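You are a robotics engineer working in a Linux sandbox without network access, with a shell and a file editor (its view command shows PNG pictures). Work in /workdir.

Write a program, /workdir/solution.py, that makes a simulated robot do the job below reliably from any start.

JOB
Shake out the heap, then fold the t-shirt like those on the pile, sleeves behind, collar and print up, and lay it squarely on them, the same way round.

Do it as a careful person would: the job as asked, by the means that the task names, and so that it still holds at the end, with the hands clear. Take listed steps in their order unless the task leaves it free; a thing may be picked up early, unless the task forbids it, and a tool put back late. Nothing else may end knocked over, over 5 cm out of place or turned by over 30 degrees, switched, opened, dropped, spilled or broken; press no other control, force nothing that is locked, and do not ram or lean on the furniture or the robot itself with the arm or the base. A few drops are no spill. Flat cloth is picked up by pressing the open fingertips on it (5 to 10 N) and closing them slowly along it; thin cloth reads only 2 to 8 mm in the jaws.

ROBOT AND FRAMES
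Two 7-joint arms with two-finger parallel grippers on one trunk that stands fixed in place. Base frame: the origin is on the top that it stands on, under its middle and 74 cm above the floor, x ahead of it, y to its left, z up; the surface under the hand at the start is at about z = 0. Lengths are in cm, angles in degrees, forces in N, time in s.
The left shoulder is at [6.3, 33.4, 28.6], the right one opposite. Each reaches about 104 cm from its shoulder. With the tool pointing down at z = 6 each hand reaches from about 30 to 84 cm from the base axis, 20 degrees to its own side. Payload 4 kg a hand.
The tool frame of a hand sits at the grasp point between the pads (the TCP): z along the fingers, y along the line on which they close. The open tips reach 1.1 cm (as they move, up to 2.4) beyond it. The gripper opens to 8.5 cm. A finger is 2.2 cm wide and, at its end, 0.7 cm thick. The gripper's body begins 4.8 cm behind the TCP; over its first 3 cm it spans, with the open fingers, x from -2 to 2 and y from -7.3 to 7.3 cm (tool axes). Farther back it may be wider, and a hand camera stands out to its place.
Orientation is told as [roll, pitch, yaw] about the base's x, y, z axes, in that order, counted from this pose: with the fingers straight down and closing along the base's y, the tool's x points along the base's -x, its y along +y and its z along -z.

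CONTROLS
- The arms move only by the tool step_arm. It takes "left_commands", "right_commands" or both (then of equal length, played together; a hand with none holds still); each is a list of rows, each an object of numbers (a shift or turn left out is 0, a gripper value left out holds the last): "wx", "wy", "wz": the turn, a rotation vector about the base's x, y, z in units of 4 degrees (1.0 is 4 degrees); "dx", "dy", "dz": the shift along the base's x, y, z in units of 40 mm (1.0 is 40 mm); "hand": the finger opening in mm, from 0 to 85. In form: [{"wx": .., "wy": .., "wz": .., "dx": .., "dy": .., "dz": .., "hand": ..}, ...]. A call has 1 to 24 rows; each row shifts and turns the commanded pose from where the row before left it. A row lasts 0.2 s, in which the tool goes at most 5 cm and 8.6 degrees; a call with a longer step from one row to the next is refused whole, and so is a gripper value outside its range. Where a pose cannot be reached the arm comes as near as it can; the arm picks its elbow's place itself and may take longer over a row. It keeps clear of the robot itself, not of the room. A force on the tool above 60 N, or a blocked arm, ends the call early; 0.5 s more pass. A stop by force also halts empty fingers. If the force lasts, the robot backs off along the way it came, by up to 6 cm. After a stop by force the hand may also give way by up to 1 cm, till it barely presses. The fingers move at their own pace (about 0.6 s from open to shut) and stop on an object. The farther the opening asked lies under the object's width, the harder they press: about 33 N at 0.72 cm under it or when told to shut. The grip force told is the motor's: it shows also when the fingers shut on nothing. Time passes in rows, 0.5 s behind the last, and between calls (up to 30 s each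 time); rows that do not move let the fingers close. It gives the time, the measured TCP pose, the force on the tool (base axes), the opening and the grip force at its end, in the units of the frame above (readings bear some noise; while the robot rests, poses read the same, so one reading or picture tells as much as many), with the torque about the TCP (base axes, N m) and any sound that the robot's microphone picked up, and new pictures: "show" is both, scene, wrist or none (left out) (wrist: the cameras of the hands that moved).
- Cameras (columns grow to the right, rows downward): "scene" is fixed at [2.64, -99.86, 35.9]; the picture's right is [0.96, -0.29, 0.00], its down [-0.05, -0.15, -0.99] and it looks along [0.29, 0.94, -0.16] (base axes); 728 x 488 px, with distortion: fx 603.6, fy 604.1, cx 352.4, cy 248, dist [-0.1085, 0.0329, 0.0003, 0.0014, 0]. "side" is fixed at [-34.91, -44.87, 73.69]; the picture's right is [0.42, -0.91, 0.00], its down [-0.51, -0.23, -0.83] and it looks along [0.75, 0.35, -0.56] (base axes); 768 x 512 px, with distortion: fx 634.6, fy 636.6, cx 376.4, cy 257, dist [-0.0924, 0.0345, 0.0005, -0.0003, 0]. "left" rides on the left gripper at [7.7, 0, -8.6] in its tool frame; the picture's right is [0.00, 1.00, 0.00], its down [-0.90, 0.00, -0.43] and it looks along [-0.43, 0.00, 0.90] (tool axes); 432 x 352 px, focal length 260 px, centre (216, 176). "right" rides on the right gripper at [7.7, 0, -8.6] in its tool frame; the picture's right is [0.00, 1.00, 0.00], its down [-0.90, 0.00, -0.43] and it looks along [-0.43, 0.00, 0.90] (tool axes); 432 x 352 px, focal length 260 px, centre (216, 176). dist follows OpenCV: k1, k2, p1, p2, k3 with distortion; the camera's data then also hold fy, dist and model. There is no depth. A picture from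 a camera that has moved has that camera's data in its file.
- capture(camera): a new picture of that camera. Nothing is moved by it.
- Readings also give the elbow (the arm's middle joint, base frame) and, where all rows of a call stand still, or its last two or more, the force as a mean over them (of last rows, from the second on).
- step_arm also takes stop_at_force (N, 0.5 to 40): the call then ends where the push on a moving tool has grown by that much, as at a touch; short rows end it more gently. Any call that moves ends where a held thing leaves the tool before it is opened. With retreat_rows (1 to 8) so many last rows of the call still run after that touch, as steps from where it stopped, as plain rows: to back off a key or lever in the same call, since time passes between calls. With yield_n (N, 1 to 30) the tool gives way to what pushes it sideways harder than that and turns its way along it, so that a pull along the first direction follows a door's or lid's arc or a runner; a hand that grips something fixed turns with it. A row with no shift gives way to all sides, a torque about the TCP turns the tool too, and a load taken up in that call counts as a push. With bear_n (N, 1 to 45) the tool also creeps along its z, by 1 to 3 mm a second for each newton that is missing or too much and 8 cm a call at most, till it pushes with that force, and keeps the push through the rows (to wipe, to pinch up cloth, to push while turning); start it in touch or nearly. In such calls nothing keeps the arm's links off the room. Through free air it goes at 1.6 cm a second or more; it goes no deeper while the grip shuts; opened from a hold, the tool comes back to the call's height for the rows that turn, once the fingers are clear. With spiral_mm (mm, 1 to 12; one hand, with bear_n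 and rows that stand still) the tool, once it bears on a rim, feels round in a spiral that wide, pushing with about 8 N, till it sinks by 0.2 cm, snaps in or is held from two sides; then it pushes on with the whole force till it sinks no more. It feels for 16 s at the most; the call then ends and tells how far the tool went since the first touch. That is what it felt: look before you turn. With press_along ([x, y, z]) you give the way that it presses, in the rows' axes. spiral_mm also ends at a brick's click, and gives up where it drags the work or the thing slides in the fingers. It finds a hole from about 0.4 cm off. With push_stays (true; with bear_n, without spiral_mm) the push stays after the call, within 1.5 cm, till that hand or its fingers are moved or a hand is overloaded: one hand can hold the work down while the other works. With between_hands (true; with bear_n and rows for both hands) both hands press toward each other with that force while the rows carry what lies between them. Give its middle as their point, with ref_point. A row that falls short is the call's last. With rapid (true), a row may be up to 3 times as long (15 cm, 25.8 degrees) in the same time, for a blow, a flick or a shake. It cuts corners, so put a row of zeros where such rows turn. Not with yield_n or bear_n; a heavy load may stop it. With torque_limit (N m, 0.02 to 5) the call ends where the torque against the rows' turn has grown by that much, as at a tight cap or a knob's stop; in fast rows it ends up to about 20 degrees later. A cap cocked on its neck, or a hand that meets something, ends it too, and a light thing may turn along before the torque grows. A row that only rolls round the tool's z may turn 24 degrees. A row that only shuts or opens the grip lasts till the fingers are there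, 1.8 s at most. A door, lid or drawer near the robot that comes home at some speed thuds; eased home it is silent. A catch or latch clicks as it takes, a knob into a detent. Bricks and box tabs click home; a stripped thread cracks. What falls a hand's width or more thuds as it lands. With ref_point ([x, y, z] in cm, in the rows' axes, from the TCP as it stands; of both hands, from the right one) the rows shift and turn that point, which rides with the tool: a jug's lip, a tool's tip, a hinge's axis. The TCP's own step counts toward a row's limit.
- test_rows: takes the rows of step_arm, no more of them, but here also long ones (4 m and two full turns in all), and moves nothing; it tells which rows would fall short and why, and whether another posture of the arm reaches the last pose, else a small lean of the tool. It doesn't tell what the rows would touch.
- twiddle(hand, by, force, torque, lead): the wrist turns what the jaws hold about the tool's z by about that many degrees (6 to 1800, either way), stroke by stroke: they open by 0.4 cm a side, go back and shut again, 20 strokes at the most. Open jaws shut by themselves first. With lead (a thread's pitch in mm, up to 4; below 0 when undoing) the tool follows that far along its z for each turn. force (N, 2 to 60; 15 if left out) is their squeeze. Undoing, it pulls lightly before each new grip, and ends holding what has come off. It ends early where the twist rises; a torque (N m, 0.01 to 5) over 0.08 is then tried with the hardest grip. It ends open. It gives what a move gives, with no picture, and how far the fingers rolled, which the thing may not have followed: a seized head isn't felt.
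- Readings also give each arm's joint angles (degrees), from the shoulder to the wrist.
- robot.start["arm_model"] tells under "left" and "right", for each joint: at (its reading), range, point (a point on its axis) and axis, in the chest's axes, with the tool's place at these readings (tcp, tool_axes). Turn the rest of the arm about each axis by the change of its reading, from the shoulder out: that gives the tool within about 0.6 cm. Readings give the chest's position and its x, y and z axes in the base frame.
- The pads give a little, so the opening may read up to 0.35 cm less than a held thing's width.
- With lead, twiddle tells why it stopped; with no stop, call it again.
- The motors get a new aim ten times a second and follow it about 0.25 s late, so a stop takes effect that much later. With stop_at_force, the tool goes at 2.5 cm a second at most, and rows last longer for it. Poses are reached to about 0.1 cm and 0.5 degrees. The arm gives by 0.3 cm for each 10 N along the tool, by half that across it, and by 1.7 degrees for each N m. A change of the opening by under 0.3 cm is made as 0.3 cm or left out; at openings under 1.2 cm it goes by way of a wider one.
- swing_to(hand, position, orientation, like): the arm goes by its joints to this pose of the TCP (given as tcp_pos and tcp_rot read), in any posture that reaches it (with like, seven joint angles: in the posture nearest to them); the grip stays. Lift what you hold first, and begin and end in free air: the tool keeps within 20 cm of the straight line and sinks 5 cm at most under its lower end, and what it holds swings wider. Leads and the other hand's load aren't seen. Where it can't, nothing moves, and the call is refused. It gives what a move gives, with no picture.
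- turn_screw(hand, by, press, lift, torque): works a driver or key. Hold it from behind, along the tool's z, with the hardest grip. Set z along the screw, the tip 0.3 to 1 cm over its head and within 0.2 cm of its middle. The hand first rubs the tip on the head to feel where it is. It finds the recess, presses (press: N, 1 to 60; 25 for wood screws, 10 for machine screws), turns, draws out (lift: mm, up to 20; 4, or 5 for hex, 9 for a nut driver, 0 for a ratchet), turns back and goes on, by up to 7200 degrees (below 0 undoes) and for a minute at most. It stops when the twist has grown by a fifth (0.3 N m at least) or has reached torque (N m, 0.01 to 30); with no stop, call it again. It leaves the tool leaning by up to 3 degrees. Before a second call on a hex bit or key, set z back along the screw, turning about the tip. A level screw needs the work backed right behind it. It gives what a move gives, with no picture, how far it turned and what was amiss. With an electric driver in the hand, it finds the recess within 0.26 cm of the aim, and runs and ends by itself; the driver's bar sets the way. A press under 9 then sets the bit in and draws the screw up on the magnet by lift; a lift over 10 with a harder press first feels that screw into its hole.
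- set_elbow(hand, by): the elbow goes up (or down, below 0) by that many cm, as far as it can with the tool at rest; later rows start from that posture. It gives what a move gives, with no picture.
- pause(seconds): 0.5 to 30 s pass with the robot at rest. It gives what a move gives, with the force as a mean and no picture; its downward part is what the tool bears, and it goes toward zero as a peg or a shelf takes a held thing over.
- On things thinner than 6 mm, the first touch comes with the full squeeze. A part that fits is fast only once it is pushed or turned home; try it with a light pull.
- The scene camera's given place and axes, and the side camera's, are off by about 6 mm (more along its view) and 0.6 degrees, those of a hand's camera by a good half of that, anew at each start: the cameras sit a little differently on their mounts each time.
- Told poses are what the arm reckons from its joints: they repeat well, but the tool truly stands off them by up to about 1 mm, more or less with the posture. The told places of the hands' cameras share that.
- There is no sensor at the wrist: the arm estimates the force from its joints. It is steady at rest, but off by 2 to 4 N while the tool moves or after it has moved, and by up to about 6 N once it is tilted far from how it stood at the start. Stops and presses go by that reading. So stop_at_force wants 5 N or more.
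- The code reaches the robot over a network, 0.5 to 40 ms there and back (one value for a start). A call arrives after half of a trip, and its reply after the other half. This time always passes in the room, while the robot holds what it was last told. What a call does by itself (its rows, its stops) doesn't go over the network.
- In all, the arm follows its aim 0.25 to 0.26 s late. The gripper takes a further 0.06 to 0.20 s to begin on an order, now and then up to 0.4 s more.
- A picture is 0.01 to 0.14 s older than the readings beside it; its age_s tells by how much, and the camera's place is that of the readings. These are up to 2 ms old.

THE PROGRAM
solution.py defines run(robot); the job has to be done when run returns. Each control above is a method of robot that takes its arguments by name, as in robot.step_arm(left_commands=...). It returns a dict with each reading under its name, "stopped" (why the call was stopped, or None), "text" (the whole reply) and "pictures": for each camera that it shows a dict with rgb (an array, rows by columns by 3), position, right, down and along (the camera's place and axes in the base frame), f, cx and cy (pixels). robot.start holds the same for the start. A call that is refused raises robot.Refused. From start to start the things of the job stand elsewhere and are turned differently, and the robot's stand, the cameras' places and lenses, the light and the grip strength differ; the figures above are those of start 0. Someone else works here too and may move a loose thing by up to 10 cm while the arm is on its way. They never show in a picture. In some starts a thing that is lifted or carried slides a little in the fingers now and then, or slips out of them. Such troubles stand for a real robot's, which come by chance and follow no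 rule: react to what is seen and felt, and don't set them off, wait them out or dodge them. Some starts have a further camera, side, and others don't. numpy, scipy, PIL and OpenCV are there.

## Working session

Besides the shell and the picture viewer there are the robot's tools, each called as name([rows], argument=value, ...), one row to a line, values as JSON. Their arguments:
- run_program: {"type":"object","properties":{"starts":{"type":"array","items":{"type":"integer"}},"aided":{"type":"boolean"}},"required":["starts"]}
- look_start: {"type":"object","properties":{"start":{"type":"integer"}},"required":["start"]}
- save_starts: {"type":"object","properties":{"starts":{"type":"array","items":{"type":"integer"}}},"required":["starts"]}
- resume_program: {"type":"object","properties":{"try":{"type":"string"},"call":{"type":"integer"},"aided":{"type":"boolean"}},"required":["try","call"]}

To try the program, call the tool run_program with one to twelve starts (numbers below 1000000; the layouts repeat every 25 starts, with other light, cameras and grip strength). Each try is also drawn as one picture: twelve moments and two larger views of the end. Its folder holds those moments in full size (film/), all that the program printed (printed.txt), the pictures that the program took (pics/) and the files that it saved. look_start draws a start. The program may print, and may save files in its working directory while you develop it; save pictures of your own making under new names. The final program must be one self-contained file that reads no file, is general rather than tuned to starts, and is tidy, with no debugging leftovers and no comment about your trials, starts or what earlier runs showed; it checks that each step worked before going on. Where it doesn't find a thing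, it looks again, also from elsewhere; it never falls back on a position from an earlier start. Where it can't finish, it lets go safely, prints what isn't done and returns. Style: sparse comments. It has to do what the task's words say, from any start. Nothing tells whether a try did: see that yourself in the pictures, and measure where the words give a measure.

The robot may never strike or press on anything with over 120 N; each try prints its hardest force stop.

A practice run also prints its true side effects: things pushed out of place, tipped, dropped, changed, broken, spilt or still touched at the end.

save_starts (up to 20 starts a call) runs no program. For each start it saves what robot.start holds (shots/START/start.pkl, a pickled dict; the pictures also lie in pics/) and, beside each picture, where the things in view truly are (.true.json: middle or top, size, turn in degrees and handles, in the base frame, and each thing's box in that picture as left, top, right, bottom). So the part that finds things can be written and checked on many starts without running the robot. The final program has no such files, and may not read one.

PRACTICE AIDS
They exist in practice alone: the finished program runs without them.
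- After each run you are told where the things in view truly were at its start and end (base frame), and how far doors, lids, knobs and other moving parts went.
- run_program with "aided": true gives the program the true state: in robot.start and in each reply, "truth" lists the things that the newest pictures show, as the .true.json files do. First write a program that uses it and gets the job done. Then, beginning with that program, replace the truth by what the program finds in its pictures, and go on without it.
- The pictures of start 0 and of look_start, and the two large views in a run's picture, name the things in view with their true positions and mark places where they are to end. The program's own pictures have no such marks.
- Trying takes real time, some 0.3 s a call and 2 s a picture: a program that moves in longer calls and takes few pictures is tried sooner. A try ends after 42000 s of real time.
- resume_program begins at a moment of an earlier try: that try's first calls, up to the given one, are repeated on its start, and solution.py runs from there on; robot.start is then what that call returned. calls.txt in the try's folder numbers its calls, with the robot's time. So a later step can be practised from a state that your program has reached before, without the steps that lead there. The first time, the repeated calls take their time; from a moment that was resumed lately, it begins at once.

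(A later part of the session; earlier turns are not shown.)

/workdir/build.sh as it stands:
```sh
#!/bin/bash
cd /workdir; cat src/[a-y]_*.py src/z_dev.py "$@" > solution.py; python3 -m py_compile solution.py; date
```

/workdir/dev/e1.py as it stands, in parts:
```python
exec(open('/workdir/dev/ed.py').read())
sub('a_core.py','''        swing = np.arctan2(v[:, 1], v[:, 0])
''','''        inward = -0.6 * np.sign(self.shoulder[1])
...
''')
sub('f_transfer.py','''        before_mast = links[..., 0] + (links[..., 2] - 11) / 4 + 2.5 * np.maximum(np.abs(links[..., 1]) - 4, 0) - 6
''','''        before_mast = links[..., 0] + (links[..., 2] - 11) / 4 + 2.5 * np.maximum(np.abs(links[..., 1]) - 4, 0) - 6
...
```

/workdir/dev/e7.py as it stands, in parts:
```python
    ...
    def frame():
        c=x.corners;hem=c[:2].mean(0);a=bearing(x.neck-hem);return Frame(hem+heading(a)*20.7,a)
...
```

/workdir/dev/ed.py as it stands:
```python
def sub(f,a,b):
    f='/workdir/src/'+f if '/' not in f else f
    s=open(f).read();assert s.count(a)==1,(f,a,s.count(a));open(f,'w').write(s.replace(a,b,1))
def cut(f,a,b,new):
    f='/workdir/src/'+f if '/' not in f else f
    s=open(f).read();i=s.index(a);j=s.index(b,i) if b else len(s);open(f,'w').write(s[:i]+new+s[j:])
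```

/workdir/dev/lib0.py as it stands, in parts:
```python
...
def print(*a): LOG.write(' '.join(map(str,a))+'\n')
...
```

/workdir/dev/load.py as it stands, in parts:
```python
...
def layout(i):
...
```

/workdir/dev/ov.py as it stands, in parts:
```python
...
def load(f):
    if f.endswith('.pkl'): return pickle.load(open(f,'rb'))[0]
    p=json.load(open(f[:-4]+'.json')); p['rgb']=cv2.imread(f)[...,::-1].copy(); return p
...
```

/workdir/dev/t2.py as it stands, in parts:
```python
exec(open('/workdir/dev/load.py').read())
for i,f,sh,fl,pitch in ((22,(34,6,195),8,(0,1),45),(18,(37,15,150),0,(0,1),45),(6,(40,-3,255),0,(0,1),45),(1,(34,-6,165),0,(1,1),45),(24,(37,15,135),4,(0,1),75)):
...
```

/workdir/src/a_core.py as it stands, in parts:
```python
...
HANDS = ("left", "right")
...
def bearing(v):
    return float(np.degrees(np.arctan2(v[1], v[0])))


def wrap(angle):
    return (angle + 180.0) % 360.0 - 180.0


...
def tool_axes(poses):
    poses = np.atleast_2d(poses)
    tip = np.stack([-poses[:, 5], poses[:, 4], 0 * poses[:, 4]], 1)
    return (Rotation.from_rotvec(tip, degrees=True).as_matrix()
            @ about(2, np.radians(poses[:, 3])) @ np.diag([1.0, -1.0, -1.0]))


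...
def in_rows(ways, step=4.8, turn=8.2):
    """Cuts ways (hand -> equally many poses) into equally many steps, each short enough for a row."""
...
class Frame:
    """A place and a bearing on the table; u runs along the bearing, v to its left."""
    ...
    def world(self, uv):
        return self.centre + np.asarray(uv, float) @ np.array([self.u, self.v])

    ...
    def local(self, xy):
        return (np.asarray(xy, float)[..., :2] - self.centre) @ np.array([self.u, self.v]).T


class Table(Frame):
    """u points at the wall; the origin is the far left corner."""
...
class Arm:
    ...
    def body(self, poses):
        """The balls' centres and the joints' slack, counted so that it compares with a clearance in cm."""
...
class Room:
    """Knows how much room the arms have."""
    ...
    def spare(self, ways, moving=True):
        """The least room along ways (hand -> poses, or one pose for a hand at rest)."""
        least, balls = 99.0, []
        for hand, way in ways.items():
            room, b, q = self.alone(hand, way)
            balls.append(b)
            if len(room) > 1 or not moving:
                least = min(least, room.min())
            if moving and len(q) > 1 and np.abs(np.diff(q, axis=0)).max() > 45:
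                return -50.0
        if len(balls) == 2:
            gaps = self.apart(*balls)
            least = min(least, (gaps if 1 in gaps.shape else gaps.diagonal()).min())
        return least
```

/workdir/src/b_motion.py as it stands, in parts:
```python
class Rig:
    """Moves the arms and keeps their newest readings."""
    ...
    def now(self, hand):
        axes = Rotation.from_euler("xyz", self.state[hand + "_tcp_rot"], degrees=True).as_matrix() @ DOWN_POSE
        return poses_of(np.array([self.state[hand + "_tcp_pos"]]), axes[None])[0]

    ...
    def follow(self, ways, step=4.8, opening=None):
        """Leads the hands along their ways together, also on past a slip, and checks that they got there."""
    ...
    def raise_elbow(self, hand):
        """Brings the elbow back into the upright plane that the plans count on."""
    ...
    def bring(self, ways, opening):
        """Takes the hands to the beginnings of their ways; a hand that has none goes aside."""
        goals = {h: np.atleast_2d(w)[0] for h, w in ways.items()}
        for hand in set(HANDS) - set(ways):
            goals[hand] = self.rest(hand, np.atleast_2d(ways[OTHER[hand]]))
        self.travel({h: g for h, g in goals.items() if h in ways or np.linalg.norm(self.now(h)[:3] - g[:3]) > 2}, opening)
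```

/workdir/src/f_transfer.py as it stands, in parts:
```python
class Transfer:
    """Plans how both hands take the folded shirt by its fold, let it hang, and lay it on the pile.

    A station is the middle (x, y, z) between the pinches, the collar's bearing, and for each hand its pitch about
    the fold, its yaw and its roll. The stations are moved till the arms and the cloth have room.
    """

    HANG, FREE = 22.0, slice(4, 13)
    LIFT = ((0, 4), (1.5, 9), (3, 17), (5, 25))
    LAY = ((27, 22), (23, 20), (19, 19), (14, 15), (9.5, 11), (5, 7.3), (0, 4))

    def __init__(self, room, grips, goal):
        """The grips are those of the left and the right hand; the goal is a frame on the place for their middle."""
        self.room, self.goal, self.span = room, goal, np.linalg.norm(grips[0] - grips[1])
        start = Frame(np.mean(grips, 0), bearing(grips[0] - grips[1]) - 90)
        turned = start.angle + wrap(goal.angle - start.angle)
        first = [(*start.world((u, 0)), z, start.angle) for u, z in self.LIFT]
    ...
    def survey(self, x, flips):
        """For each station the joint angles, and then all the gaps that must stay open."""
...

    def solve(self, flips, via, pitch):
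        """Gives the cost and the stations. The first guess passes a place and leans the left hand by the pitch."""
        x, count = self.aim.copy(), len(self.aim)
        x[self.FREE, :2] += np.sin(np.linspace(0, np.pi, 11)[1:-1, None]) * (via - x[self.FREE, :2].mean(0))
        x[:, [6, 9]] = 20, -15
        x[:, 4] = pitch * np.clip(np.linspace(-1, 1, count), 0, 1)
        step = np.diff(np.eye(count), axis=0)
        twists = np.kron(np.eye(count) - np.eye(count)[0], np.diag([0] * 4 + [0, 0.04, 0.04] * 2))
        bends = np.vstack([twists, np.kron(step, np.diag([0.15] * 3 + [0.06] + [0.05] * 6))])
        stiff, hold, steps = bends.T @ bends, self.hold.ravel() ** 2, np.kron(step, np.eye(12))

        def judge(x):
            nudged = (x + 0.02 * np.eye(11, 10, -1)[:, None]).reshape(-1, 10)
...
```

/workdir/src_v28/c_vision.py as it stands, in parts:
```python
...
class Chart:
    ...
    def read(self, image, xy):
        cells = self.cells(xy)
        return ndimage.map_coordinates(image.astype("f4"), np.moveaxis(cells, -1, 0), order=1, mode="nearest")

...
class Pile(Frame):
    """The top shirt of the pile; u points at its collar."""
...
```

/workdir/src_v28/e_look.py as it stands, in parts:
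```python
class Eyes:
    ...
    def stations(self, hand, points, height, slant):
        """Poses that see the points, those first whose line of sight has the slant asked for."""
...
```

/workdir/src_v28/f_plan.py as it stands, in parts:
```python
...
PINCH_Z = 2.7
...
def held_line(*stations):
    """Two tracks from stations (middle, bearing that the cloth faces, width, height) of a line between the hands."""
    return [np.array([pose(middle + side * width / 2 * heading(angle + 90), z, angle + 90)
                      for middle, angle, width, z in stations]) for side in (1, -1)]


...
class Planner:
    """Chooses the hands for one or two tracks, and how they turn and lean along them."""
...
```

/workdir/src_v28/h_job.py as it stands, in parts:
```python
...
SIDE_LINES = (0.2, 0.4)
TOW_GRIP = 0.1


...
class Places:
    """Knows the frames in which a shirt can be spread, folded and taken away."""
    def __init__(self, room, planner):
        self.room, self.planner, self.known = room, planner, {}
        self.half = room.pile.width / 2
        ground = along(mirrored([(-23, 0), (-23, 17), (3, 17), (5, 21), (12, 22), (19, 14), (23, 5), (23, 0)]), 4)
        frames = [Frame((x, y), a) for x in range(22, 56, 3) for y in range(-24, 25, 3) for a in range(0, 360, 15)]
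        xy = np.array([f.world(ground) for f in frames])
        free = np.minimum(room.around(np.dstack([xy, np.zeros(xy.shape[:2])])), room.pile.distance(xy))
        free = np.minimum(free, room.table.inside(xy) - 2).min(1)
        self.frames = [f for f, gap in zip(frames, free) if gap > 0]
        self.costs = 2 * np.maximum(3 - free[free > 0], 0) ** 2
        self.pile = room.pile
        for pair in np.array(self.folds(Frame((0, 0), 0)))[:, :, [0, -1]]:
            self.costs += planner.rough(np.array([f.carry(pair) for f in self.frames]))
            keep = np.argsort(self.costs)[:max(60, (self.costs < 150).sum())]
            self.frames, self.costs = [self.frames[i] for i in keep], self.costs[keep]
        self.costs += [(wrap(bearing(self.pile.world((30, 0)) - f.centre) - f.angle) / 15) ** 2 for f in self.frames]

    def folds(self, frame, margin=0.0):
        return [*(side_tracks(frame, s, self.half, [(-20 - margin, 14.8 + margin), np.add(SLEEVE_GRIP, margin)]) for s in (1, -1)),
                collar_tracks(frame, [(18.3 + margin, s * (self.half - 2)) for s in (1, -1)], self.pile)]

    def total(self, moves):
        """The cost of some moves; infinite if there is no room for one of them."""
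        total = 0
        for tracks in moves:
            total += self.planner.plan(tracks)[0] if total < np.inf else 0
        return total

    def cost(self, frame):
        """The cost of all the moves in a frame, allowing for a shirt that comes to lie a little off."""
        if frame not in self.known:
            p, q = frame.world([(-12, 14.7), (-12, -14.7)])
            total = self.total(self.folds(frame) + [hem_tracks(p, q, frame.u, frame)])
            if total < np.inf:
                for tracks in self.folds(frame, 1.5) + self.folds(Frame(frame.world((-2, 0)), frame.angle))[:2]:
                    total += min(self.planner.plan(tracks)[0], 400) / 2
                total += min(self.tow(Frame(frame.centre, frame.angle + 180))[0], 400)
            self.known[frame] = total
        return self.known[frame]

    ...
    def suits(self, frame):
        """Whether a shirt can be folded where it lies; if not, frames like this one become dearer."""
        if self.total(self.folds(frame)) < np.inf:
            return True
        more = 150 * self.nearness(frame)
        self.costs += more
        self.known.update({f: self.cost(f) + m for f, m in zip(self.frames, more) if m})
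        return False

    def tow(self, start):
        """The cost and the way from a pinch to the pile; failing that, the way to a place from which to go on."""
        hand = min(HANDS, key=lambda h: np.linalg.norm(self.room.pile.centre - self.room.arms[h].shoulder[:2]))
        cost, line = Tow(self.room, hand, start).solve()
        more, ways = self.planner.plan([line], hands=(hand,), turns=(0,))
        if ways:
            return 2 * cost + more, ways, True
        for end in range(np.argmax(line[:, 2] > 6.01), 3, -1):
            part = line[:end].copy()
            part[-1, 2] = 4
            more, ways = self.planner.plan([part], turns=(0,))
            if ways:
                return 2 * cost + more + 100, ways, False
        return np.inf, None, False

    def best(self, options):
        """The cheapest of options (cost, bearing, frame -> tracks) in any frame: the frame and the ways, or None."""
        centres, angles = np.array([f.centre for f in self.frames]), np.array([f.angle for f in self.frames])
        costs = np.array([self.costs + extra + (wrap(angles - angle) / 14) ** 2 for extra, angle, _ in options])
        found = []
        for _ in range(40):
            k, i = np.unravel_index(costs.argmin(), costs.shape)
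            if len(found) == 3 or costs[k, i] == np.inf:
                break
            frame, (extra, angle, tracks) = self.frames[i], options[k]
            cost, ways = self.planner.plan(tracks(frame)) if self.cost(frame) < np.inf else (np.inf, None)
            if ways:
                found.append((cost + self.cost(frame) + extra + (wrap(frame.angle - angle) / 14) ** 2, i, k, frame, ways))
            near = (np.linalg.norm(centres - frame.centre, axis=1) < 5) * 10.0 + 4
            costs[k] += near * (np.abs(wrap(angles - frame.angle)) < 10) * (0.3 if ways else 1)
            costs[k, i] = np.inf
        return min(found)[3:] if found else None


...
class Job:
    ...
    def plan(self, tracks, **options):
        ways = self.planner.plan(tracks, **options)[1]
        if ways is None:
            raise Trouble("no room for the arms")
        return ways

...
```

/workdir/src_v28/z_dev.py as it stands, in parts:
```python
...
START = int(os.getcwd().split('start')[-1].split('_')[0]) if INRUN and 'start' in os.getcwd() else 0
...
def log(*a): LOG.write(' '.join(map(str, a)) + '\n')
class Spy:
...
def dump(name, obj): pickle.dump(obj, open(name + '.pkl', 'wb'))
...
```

View /workdir/dev/a.png

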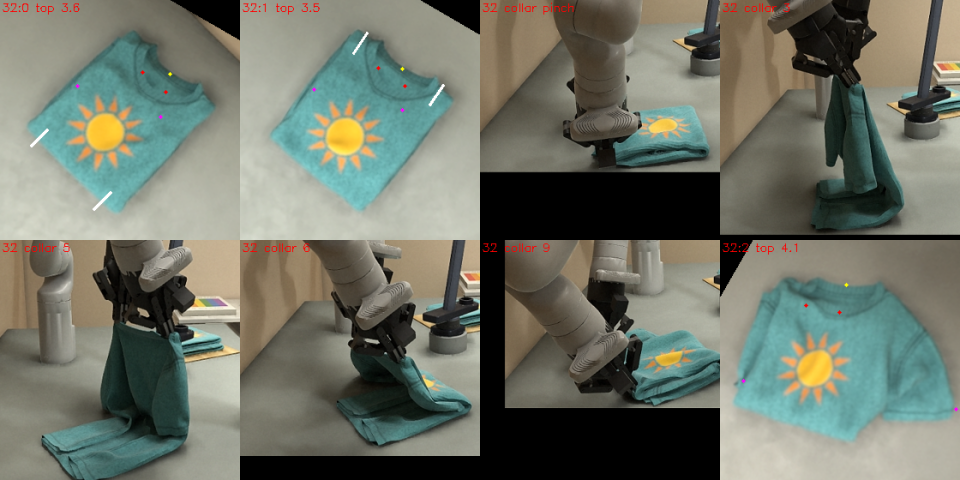

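```bash
cd /workdir && python3 - <<'EOF'
exec(open('dev/ed.py').read())
sub('a_core.py','''            if moving and len(q) > 1 and np.abs(np.diff(q, axis=0)).max() > 45:
                return -50.0
''','''            jumps = np.abs(np.diff(q, axis=0))
            jumps[np.abs(q[1:, 4]) < 12, 3:] = 0  # a nearly straight wrist need not follow these angles
            if moving and (jumps > 45).any():
                return -50.0
''')
sub('f_transfer.py','LIFT = ((0, 4),','LIFT = ((0, PINCH_Z),')
sub('f_transfer.py','''    def solve(self, flips, via, pitch):
        """Gives the cost and the stations. The first guess passes a place and leans the left hand by the pitch."""
        x, count = self.aim.copy(), len(self.aim)
        x[self.FREE, :2] += np.sin(np.linspace(0, np.pi, 11)[1:-1, None]) * (via - x[self.FREE, :2].mean(0))
''','''    def plan(self):
        """Gives the cost and the ways, which are None if there is no room."""
        best = (np.inf, None)
        for pitch, flips in itertools.product((45, 0, 75), ((0, 1), (0, 0), (1, 0), (1, 1))):
            cost, x = self.solve(flips, pitch)
            ways, between = self.ways(x, flips), self.survey(np.linspace(x[:-1], x[1:], 4).reshape(-1, 10), flips)
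            if cost < best[0] and between[:, 12:-1].min() > -1.5 and self.room.spare(in_rows(ways)) > -1.2:
                best = (cost, ways)
            if best[0] < 20:
                break
        return best

    def solve(self, flips, pitch):
        """Gives the cost and the stations. The first guess leans the left hand by the pitch."""
        x, count = self.aim.copy(), len(self.aim)
        if self.goal.centre[0] < 0 and self.goal.centre[1] > -30:
            gap = self.room.arms["right"].shoulder[:2] / 2  # between the mast and the right arm
            x[self.FREE, :2] += np.sin(np.linspace(0, np.pi, 11)[1:-1, None]) * (gap - x[self.FREE, :2].mean(0))
''')
cut('h_job.py','    def tow(self, start):','    def best(self, options)','')
sub('h_job.py','TOW_GRIP = 0.1\n','FOLD_GRIP = 6.5\n')
sub('h_job.py','for a in range(0, 360, 15)]','for a in range(75, 290, 15)]')
sub('h_job.py','''(wrap(bearing(self.pile.world((30, 0)) - f.centre) - f.angle) / 15) ** 2''','''(wrap(f.angle + 180 - self.pile.angle) / 20) ** 2''')
sub('h_job.py','''                total += min(self.tow(Frame(frame.centre, frame.angle + 180))[0], 400)
''','''                lift = held_line(*[(frame.world((-1 - u, 0)), frame.angle + 180, 2 * FOLD_GRIP, z) for u, z in Transfer.LIFT])
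                total += min(self.planner.plan(lift, HANDS, (0,))[0], 400)
''')
sub('h_job.py','if self.total(self.folds(frame)) < np.inf:\n            return True','if abs(wrap(frame.angle)) > 62 and self.total(self.folds(frame)) < np.inf:\n            return True')
EOF
cat > dev/t1.py <<'EOF'
exec(open('/workdir/dev/load.py').read())
for i in map(int,sys.argv[1:]):
    s,room,h=layout(i);p=room.pile;p.length,p.width,p.top=22.3,18.5,4.7
    t0=time.time();P=Places(room,Planner(room));order=np.argsort(P.costs)[:12]
    fs=sorted([P.frames[k] for k in order],key=lambda f:P.cost(f)+P.costs[P.frames.index(f)]);f=fs[0];t1=time.time()
    F=Frame(f.world((-1,0)),f.angle+180);T=Transfer(room,F.world([(0,6.5),(0,-6.5)]),Frame(p.world((-10.5,0)),p.angle))
    c,w=T.plan();o=''
    if w:
        m=(w['left'][-1,:3]+w['right'][-1,:3])/2;o=f"off {T.goal.local(m)} z {m[2]:.1f} turn {wrap(bearing(w['left'][-1]-w['right'][-1])-90-p.angle):.0f} leans {Frame((0,0),p.angle).local(w['left'][-1,4:])} {Frame((0,0),p.angle).local(w['right'][-1,4:])} spare {room.spare(in_rows(w)):.1f}"
    print(i,p.centre,round(wrap(p.angle)),'F',f.centre,f.angle,f'{P.cost(f):.0f} T {c:.0f}',o,f'{t1-t0:.0f}s {time.time()-t1:.0f}s',flush=True)
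    pickle.dump(((f.centre,f.angle),vars(p),w),open(f'/workdir/dev/tr/{i}.pkl','wb'))
EOF
mkdir -p dev/tr; export OPENBLAS_NUM_THREADS=1; (python3 dev/t1.py $(seq 0 2 24) > /tmp/a.txt & python3 dev/t1.py $(seq 1 2 23) > /tmp/b.txt; wait); sort -n /tmp/a.txt /tmp/b.txt
```

```text
0 [ 15.7 -56.9] 11 F [34.  6.] 195.0 918 T 41 off [ 0.  -0.5] z 8.7 turn -0 leans [43.2 25.9] [  0.2 -15.3] spare 0.4 5s 8s
1 [ 28.1 -40.4] 39 F [34.  0.] 135.0 960 T 32 off [ 0.2 -0.1] z 8.7 turn -0 leans [49.6  1.9] [  7.4 -23.3] spare 0.6 5s 7s
2 [-23.7 -11.9] -20 F [34. 12.] 105.0 198 T 122 off [ 3.  -0.1] z 9.6 turn -3 leans [73.4  3.3] [ -6.1 -16.3] spare 0.1 5s 8s
3 [-22.2 -16.2] -69 F [34.  9.] 120.0 128 T 39 off [ 0.4 -0.1] z 8.7 turn -0 leans [44.4 24.6] [ 15.1 -23.7] spare 0.6 9s 8s
4 [ 39.  -41.7] 27 F [31. -3.] 270.0 193 T 27 off [ 0. -0.] z 8.7 turn -0 leans [ 9.6 23.2] [ -8.3 -20.2] spare 1.0 8s 5s
5 [ 17.4 -57.1] 13 F [ 37. -12.] 225.0 128 T 35 off [ 0.1 -0.1] z 8.7 turn -0 leans [41.2 25.7] [  0.  -15.2] spare 0.6 6s 7s
6 [ 16.1 -56.3] -13 F [34. -6.] 165.0 918 T 42 off [ 0.8 -0.9] z 8.7 turn -1 leans [27.2 31.8] [  0.6 -11.9] spare 0.5 5s 8s
7 [ 36.2 -40.8] 23 F [31. -3.] 255.0 237 T 38 off [ 0. -0.] z 8.7 turn -0 leans [ 2.1 28.7] [  2.3 -30.9] spare 1.2 8s 7s
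8 [-22.3 -17.1] -64 F [34.  9.] 120.0 133 T 38 off [ 0.3 -0.1] z 8.7 turn -0 leans [46.8 24.3] [ 10.5 -28.2] spare 0.5 9s 7s
9 [-19.8 -10.6] -46 F [40. 15.] 120.0 121 T 62 off [ 0.6 -1.2] z 9.3 turn -0 leans [57.2 12.4] [  7.5 -24.1] spare -0.0 8s 8s
10 [ 26.5 -41.4] 53 F [31. -6.] 165.0 1160 T 38 off [-0.  -0.3] z 8.7 turn -1 leans [42.5 -5.1] [ -7.8 -23.7] spare 0.5 4s 8s
11 [ 14.3 -54.8] 17 F [ 37. -12.] 225.0 128 T 53 off [ 0.1 -0.9] z 8.7 turn 0 leans [48.6 19.2] [  0.1 -15.3] spare -0.3 6s 7s
12 [-17.6 -13.9] -58 F [40. 15.] 120.0 121 T 63 off [ 1.2 -0.9] z 9.4 turn -1 leans [47.7  8.5] [  8.9 -14.7] spare 0.1 9s 7s
13 [ 37. -39.] 47 F [37. -3.] 165.0 245 T 24 off [ 0. -0.] z 8.7 turn -0 leans [16.3 22.4] [ -9.7 -17.1] spare 0.7 6s 7s
14 [ 13.1 -56.4] 14 F [ 37. -12.] 225.0 128 T 47 off [ 0.3 -0.6] z 8.8 turn -0 leans [51.2 23.3] [ -0.  -15.2] spare 0.2 6s 7s
15 [ 38.8 -49.6] 48 F [31. -6.] 255.0 209 T 21 off [0. 0.] z 8.7 turn -0 leans [24.6 26.1] [  0.2 -10.5] spare 1.4 7s 4s
16 [ 38.3 -40.2] 50 F [31.  0.] 270.0 228 T 19 off [ 0. -0.] z 8.7 turn -0 leans [15.1 13.9] [ -5.1 -16.3] spare 1.4 6s 2s
17 [ 42.3 -55.2] 21 F [ 34. -12.] 255.0 190 T 32 off [0. 0.] z 8.7 turn -0 leans [ 2.2 37. ] [ 0.5 -9.2] spare 1.4 6s 3s
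18 [-18.2 -14.6] -21 F [40. 15.] 120.0 122 T 44 off [ 0.4 -0. ] z 9.0 turn -1 leans [58.4  4.9] [ -4.7 -14.4] spare 0.5 6s 8s
19 [-20.8 -17.9] -63 F [34.  9.] 120.0 133 T 36 off [ 0.3 -0. ] z 8.7 turn -0 leans [43.5 20.4] [ 8.3 -8.1] spare 0.6 9s 8s
20 [-19.7 -16.2] -66 F [34.  9.] 120.0 131 T 39 off [ 0.5 -0.4] z 8.8 turn -1 leans [43.5 17.5] [ 12.3 -12.2] spare 0.4 9s 7s
21 [-18.1 -15.4] -20 F [34.  9.] 120.0 131 T 39 off [ 0.3 -0.1] z 9.0 turn -1 leans [57.9  7.1] [ -6.5 -13. ] spare 0.5 6s 8s
22 [-22.1 -15.2] -13 F [34.  9.] 120.0 132 T 82 off [1.9 0. ] z 9.5 turn -2 leans [73.2  3.4] [-8.7 -8.2] spare 0.3 7s 8s
23 [ 18.1 -55.8] -10 F [40.  9.] 135.0 134 T 44 off [ 0.8 -0.4] z 8.7 turn -1 leans [37.6 35.5] [  3.6 -12.7] spare 0.5 6s 7s
24 [-22. -14.] -45 F [37. 12.] 120.0 108 T 43 off [ 0.4 -0.1] z 9.2 turn -0 leans [55.  22.8] [  5.6 -15.8] spare 0.4 8s 7s
```

```bash
cd /workdir && cat > dev/r7.py <<'EOF'
def run(robot):
    robot = Spy(robot); n = START % 25
    room = Room(robot.start, Table(*pickle.load(open('/workdir/dev/tables.pkl', 'rb'))[n])); rig = Rig(robot, room)
    f, p, ways = pickle.load(open(f'/workdir/dev/tr/{n}.pkl', 'rb'))
    room.pile = Pile(p['centre'], p['angle'], p['length'], p['width'], p['top'])
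    for h in HANDS: rig.raise_elbow(h)
    rig.bring({h: w[3:] for h, w in ways.items()}, 0)
    def report(k):
        o = ''
        for h in HANDS:
            balls, _, (q,) = room.arms[h].body(rig.now(h)); s = 1 if h == 'left' else -1
            o += f" | {h[0]} off {np.linalg.norm(rig.now(h)[:3] - ways[h][k, :3]):.1f} rot {np.degrees(Rotation.from_matrix(tool_axes(rig.now(h))[0].T @ tool_axes(ways[h][k])[0]).magnitude()):.0f} elbow {rig.state[h + '_elbow'] - balls[0, 3]} q {np.round(rig.state[h + '_joint angles']).astype(int).tolist()}"
        log('AT', k, o)
    report(3)
    for i, j in ((4, 8), (8, 11), (11, 14), (14, 17), (17, 20)):
        try: rig.follow({h: w[i:j] for h, w in ways.items()}, 3.5)
        except Trouble as e: log('TROUBLE', e)
        report(j - 1)
EOF
./build.sh dev/r7.py
```

```text
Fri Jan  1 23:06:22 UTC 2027
```

run_program(starts=[0,1,2,3,9,11,12,13,18,22,23,24])

```text
start 0: the program ran to its end; ended at 19 s after 8 calls; force stops 0; side effects: none; picture: runs/033_start0/film.png
truly, at the start (base frame, cm): rumpled teal t-shirt middle [24.1, -11.3, 3.2], its own corners (two of the hem, then the upper outer ends) [[16.2, -11.8, 0.1], [23.4, -10.9, 0.1], [29.1, -21.1, 0.1], [18.5, -3.6, 0.1]], the middle of its top edge [32.5, -13.5, 0.5], 21% lying open; folded teal t-shirt middle [15.7, -56.9, 3.6], turned -79.0 degrees
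truly, at the end (base frame, cm): rumpled teal t-shirt middle [24.1, -11.3, 3.2], its own corners (two of the hem, then the upper outer ends) [[16.2, -11.8, 0.1], [23.4, -10.9, 0.1], [29.1, -21.1, 0.1], [18.5, -3.6, 0.1]], the middle of its top edge [32.5, -13.5, 0.5], 21% lying open; folded teal t-shirt middle [15.7, -56.9, 3.6], turned -79.0 degrees; folded teal t-shirt middle [15.7, -56.0, 1.5], turned -82.0 degrees; shirt board middle [15.4, -56.6, 0.3], turned -80.0 degrees

start 1: the program ran to its end; ended at 23 s after 10 calls; force stops 0; side effects: none; picture: runs/033_start1/film.png
truly, at the start (base frame, cm): rumpled teal t-shirt middle [1.0, -16.6, 3.2], its own corners (two of the hem, then the upper outer ends) [[-3.3, -23.3, 0.1], [0.3, -17.0, 0.1], [11.9, -18.4, 0.1], [-8.5, -16.5, 0.1]], the middle of its top edge [7.8, -11.1, 0.5], 20% lying open; folded teal t-shirt middle [28.1, -40.4, 3.6], turned -51.0 degrees; folded teal t-shirt middle [28.1, -40.7, 1.5], turned -53.0 degrees; shirt board middle [27.7, -40.3, 0.3], turned -52.0 degrees
truly, at the end (base frame, cm): rumpled teal t-shirt middle [1.0, -16.6, 3.2], its own corners (two of the hem, then the upper outer ends) [[-3.3, -23.3, 0.1], [0.3, -17.0, 0.1], [11.9, -18.4, 0.1], [-8.5, -16.5, 0.1]], the middle of its top edge [7.8, -11.1, 0.5], 20% lying open; folded teal t-shirt middle [28.1, -40.4, 3.6], turned -51.0 degrees; folded teal t-shirt middle [28.1, -40.7, 1.5], turned -53.0 degrees; shirt board middle [27.7, -40.3, 0.3], turned -52.0 degrees

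start 2: the program ran to its end; ended at 30 s after 10 calls; force stops 0; side effects: none; picture: runs/033_start2/film.png
truly, at the start (base frame, cm): rumpled teal t-shirt middle [13.8, 12.1, 3.2], its own corners (two of the hem, then the upper outer ends) [[9.0, 18.5, 0.1], [13.7, 12.9, 0.1], [8.3, 2.6, 0.1], [17.2, 21.0, 0.1]], the middle of its top edge [16.6, 3.9, 0.5], 21% lying open
truly, at the end (base frame, cm): rumpled teal t-shirt middle [13.8, 12.1, 3.2], its own corners (two of the hem, then the upper outer ends) [[9.0, 18.5, 0.1], [13.7, 12.9, 0.1], [8.3, 2.6, 0.1], [17.2, 21.0, 0.1]], the middle of its top edge [16.6, 3.9, 0.5], 21% lying open; folded teal t-shirt middle [-23.2, -12.2, 3.6], turned -111.0 degrees; folded teal t-shirt middle [-23.4, -11.9, 1.5], turned -113.0 degrees; shirt board middle [-23.4, -11.8, 0.3], turned -112.0 degrees

start 3: the program ran to its end; ended at 20 s after 9 calls; force stops 0; side effects: none; picture: runs/033_start3/film.png
truly, at the start (base frame, cm): rumpled teal t-shirt middle [16.1, 8.4, 3.2], its own corners (two of the hem, then the upper outer ends) [[10.7, 14.2, 0.1], [16.0, 9.1, 0.1], [11.6, -1.7, 0.1], [18.6, 17.5, 0.1]], the middle of its top edge [19.7, 0.4, 0.5], 20% lying open
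truly, at the end (base frame, cm): rumpled teal t-shirt middle [16.1, 8.4, 3.2], its own corners (two of the hem, then the upper outer ends) [[10.7, 14.2, 0.1], [16.0, 9.1, 0.1], [11.6, -1.7, 0.1], [18.6, 17.5, 0.1]], the middle of its top edge [19.7, 0.4, 0.5], 20% lying open; folded teal t-shirt middle [-22.0, -16.6, 3.6], turned -158.0 degrees; folded teal t-shirt middle [-21.5, -15.8, 1.5], turned -161.0 degrees; shirt board middle [-21.9, -16.2, 0.3], turned -160.0 degrees

start 9: the program ran to its end; ended at 27 s after 10 calls; force stops 0; side effects: none; picture: runs/033_start9/film.png
truly, at the start (base frame, cm): rumpled teal t-shirt middle [17.0, 12.8, 3.2], its own corners (two of the hem, then the upper outer ends) [[10.4, 17.2, 0.1], [16.7, 13.5, 0.1], [15.0, 1.9, 0.1], [17.2, 22.3, 0.1]], the middle of its top edge [22.3, 5.9, 0.5], 21% lying open
truly, at the end (base frame, cm): rumpled teal t-shirt middle [17.0, 12.8, 3.2], its own corners (two of the hem, then the upper outer ends) [[10.4, 17.2, 0.1], [16.7, 13.5, 0.1], [15.0, 1.9, 0.1], [17.2, 22.3, 0.1]], the middle of its top edge [22.3, 5.9, 0.5], 21% lying open; folded teal t-shirt middle [-19.4, -10.9, 3.6], turned -135.0 degrees; folded teal t-shirt middle [-19.3, -10.6, 1.5], turned -137.0 degrees; shirt board middle [-19.4, -10.5, 0.3], turned -136.0 degrees; box of coloured card middle [-66.1, -37.1, 2.9], turned 135.0 degrees

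start 11: the program ran to its end; ended at 19 s after 8 calls; force stops 0; side effects: none; picture: runs/033_start11/film.png
truly, at the start (base frame, cm): rumpled teal t-shirt middle [26.0, -4.4, 3.2], its own corners (two of the hem, then the upper outer ends) [[18.2, -2.8, 0.1], [25.5, -3.9, 0.1], [28.3, -15.2, 0.1], [22.6, 4.5, 0.1]], the middle of its top edge [33.6, -8.7, 0.5], 21% lying open; folded teal t-shirt middle [14.3, -54.8, 3.6], turned -73.0 degrees
truly, at the end (base frame, cm): rumpled teal t-shirt middle [26.0, -4.4, 3.2], its own corners (two of the hem, then the upper outer ends) [[18.2, -2.8, 0.1], [25.5, -3.9, 0.1], [28.3, -15.2, 0.1], [22.6, 4.5, 0.1]], the middle of its top edge [33.6, -8.7, 0.5], 21% lying open; folded teal t-shirt middle [14.3, -54.8, 3.6], turned -73.0 degrees; folded teal t-shirt middle [14.1, -54.1, 1.5], turned -76.0 degrees; shirt board middle [13.9, -54.6, 0.3], turned -74.0 degrees; box of coloured card middle [-0.5, -103.0, 2.9], turned -180.0 degrees; black stopper middle [24.6, -46.8, -24.2], turned -90.0 degrees; magenta stopper middle [24.6, -40.8, -24.2], turned -90.0 degrees

start 12: the program ran to its end; ended at 28 s after 9 calls; force stops 0; side effects: none; picture: runs/033_start12/film.png
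truly, at the start (base frame, cm): rumpled teal t-shirt middle [12.7, 14.4, 3.2], its own corners (two of the hem, then the upper outer ends) [[5.3, 17.2, 0.1], [12.3, 15.0, 0.1], [13.3, 3.3, 0.1], [10.8, 23.6, 0.1]], the middle of its top edge [19.5, 8.9, 0.5], 20% lying open
truly, at the end (base frame, cm): rumpled teal t-shirt middle [12.7, 14.4, 3.2], its own corners (two of the hem, then the upper outer ends) [[5.3, 17.2, 0.1], [12.3, 15.0, 0.1], [13.3, 3.3, 0.1], [10.8, 23.6, 0.1]], the middle of its top edge [19.5, 8.9, 0.5], 20% lying open; folded teal t-shirt middle [-17.6, -14.1, 3.6], turned -148.0 degrees; folded teal t-shirt middle [-17.7, -14.0, 1.5], turned -150.0 degrees; shirt board middle [-17.5, -13.8, 0.3], turned -149.0 degrees

start 13: the program ran to its end; ended at 15 s after 8 calls; force stops 0; side effects: none; picture: runs/033_start13/film.png
truly, at the start (base frame, cm): rumpled teal t-shirt middle [13.9, -9.2, 3.2], its own corners (two of the hem, then the upper outer ends) [[9.2, -15.6, 0.1], [13.2, -9.5, 0.1], [24.7, -11.7, 0.1], [4.5, -8.6, 0.1]], the middle of its top edge [21.0, -4.2, 0.5], 21% lying open; folded teal t-shirt middle [37.0, -39.0, 3.6], turned -43.0 degrees; folded teal t-shirt middle [36.6, -38.8, 1.5], turned -46.0 degrees; shirt board middle [36.6, -39.0, 0.3], turned -45.0 degrees
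truly, at the end (base frame, cm): rumpled teal t-shirt middle [13.9, -9.2, 3.2], its own corners (two of the hem, then the upper outer ends) [[9.2, -15.6, 0.1], [13.2, -9.5, 0.1], [24.7, -11.7, 0.1], [4.5, -8.6, 0.1]], the middle of its top edge [21.0, -4.2, 0.5], 21% lying open; folded teal t-shirt middle [37.0, -39.0, 3.6], turned -43.0 degrees; folded teal t-shirt middle [36.6, -38.8, 1.5], turned -46.0 degrees; shirt board middle [36.6, -39.0, 0.3], turned -45.0 degrees

start 18: the program ran to its end; ended at 25 s after 9 calls; force stops 0; side effects: none; picture: runs/033_start18/film.png
truly, at the start (base frame, cm): rumpled teal t-shirt middle [22.3, 16.2, 3.2], its own corners (two of the hem, then the upper outer ends) [[15.9, 20.9, 0.1], [22.0, 16.9, 0.1], [19.8, 5.5, 0.1], [23.0, 25.7, 0.1]], the middle of its top edge [27.3, 9.1, 0.5], 21% lying open
truly, at the end (base frame, cm): rumpled teal t-shirt middle [22.3, 16.2, 3.2], its own corners (two of the hem, then the upper outer ends) [[15.9, 20.9, 0.1], [22.0, 16.9, 0.1], [19.8, 5.5, 0.1], [23.0, 25.7, 0.1]], the middle of its top edge [27.3, 9.1, 0.5], 21% lying open; folded teal t-shirt middle [-17.7, -14.9, 3.6], turned -111.0 degrees; folded teal t-shirt middle [-17.7, -14.5, 1.5], turned -114.0 degrees; shirt board middle [-17.8, -14.5, 0.3], turned -113.0 degrees; box of coloured card middle [-66.1, -37.1, 2.9], turned 135.0 degrees

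start 22: the program ran to its end; ended at 28 s after 10 calls; force stops 0; side effects: none; picture: runs/033_start22/film.png
truly, at the start (base frame, cm): rumpled teal t-shirt middle [14.9, 5.9, 3.2], its own corners (two of the hem, then the upper outer ends) [[9.2, 11.5, 0.1], [14.7, 6.6, 0.1], [10.9, -4.4, 0.1], [16.9, 15.2, 0.1]], the middle of its top edge [18.8, -1.8, 0.5], 21% lying open
truly, at the end (base frame, cm): rumpled teal t-shirt middle [14.9, 5.9, 3.2], its own corners (two of the hem, then the upper outer ends) [[9.2, 11.5, 0.1], [14.7, 6.6, 0.1], [10.9, -4.4, 0.1], [16.9, 15.2, 0.1]], the middle of its top edge [18.8, -1.8, 0.5], 21% lying open; folded teal t-shirt middle [-21.5, -15.2, 3.6], turned -103.0 degrees; folded teal t-shirt middle [-21.9, -15.0, 1.5], turned -106.0 degrees; shirt board middle [-21.7, -14.9, 0.3], turned -105.0 degrees

start 23: the program ran to its end; ended at 47 s after 12 calls; force stops 0; side effects: none; picture: runs/033_start23/film.png
truly, at the start (base frame, cm): rumpled teal t-shirt middle [25.3, -8.7, 3.2], its own corners (two of the hem, then the upper outer ends) [[17.5, -7.4, 0.1], [24.7, -8.2, 0.1], [28.0, -19.4, 0.1], [21.6, 0.0, 0.1]], the middle of its top edge [33.0, -12.7, 0.5], 21% lying open; folded teal t-shirt middle [18.1, -55.8, 3.6], turned -100.0 degrees; folded teal t-shirt middle [17.9, -55.9, 1.5], turned -103.0 degrees; shirt board middle [17.9, -55.4, 0.3], turned -101.0 degrees
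truly, at the end (base frame, cm): rumpled teal t-shirt middle [25.3, -8.7, 3.2], its own corners (two of the hem, then the upper outer ends) [[17.5, -7.4, 0.1], [24.7, -8.2, 0.1], [28.0, -19.4, 0.1], [21.6, 0.0, 0.1]], the middle of its top edge [33.0, -12.7, 0.5], 21% lying open; folded teal t-shirt middle [18.1, -55.8, 3.6], turned -100.0 degrees; folded teal t-shirt middle [17.9, -55.9, 1.5], turned -103.0 degrees; shirt board middle [17.9, -55.4, 0.3], turned -101.0 degrees

start 24: the program ran to its end; ended at 25 s after 10 calls; force stops 0; side effects: none; picture: runs/033_start24/film.png
truly, at the start (base frame, cm): rumpled teal t-shirt middle [13.0, 17.8, 3.2], its own corners (two of the hem, then the upper outer ends) [[9.5, 24.9, 0.1], [13.0, 18.5, 0.1], [5.8, 9.4, 0.1], [17.9, 25.8, 0.1]], the middle of its top edge [14.2, 9.1, 0.5], 21% lying open
truly, at the end (base frame, cm): rumpled teal t-shirt middle [13.0, 17.8, 3.2], its own corners (two of the hem, then the upper outer ends) [[9.5, 24.9, 0.1], [13.0, 18.5, 0.1], [5.8, 9.4, 0.1], [17.9, 25.8, 0.1]], the middle of its top edge [14.2, 9.1, 0.5], 21% lying open; folded teal t-shirt middle [-19.4, -12.2, 3.6], turned -146.0 degrees; folded teal t-shirt middle [-19.5, -12.1, 1.5], turned -149.0 degrees; shirt board middle [-19.3, -11.8, 0.3], turned -147.0 degrees; box of coloured card middle [-66.1, -37.1, 2.9], turned 135.0 degrees
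```

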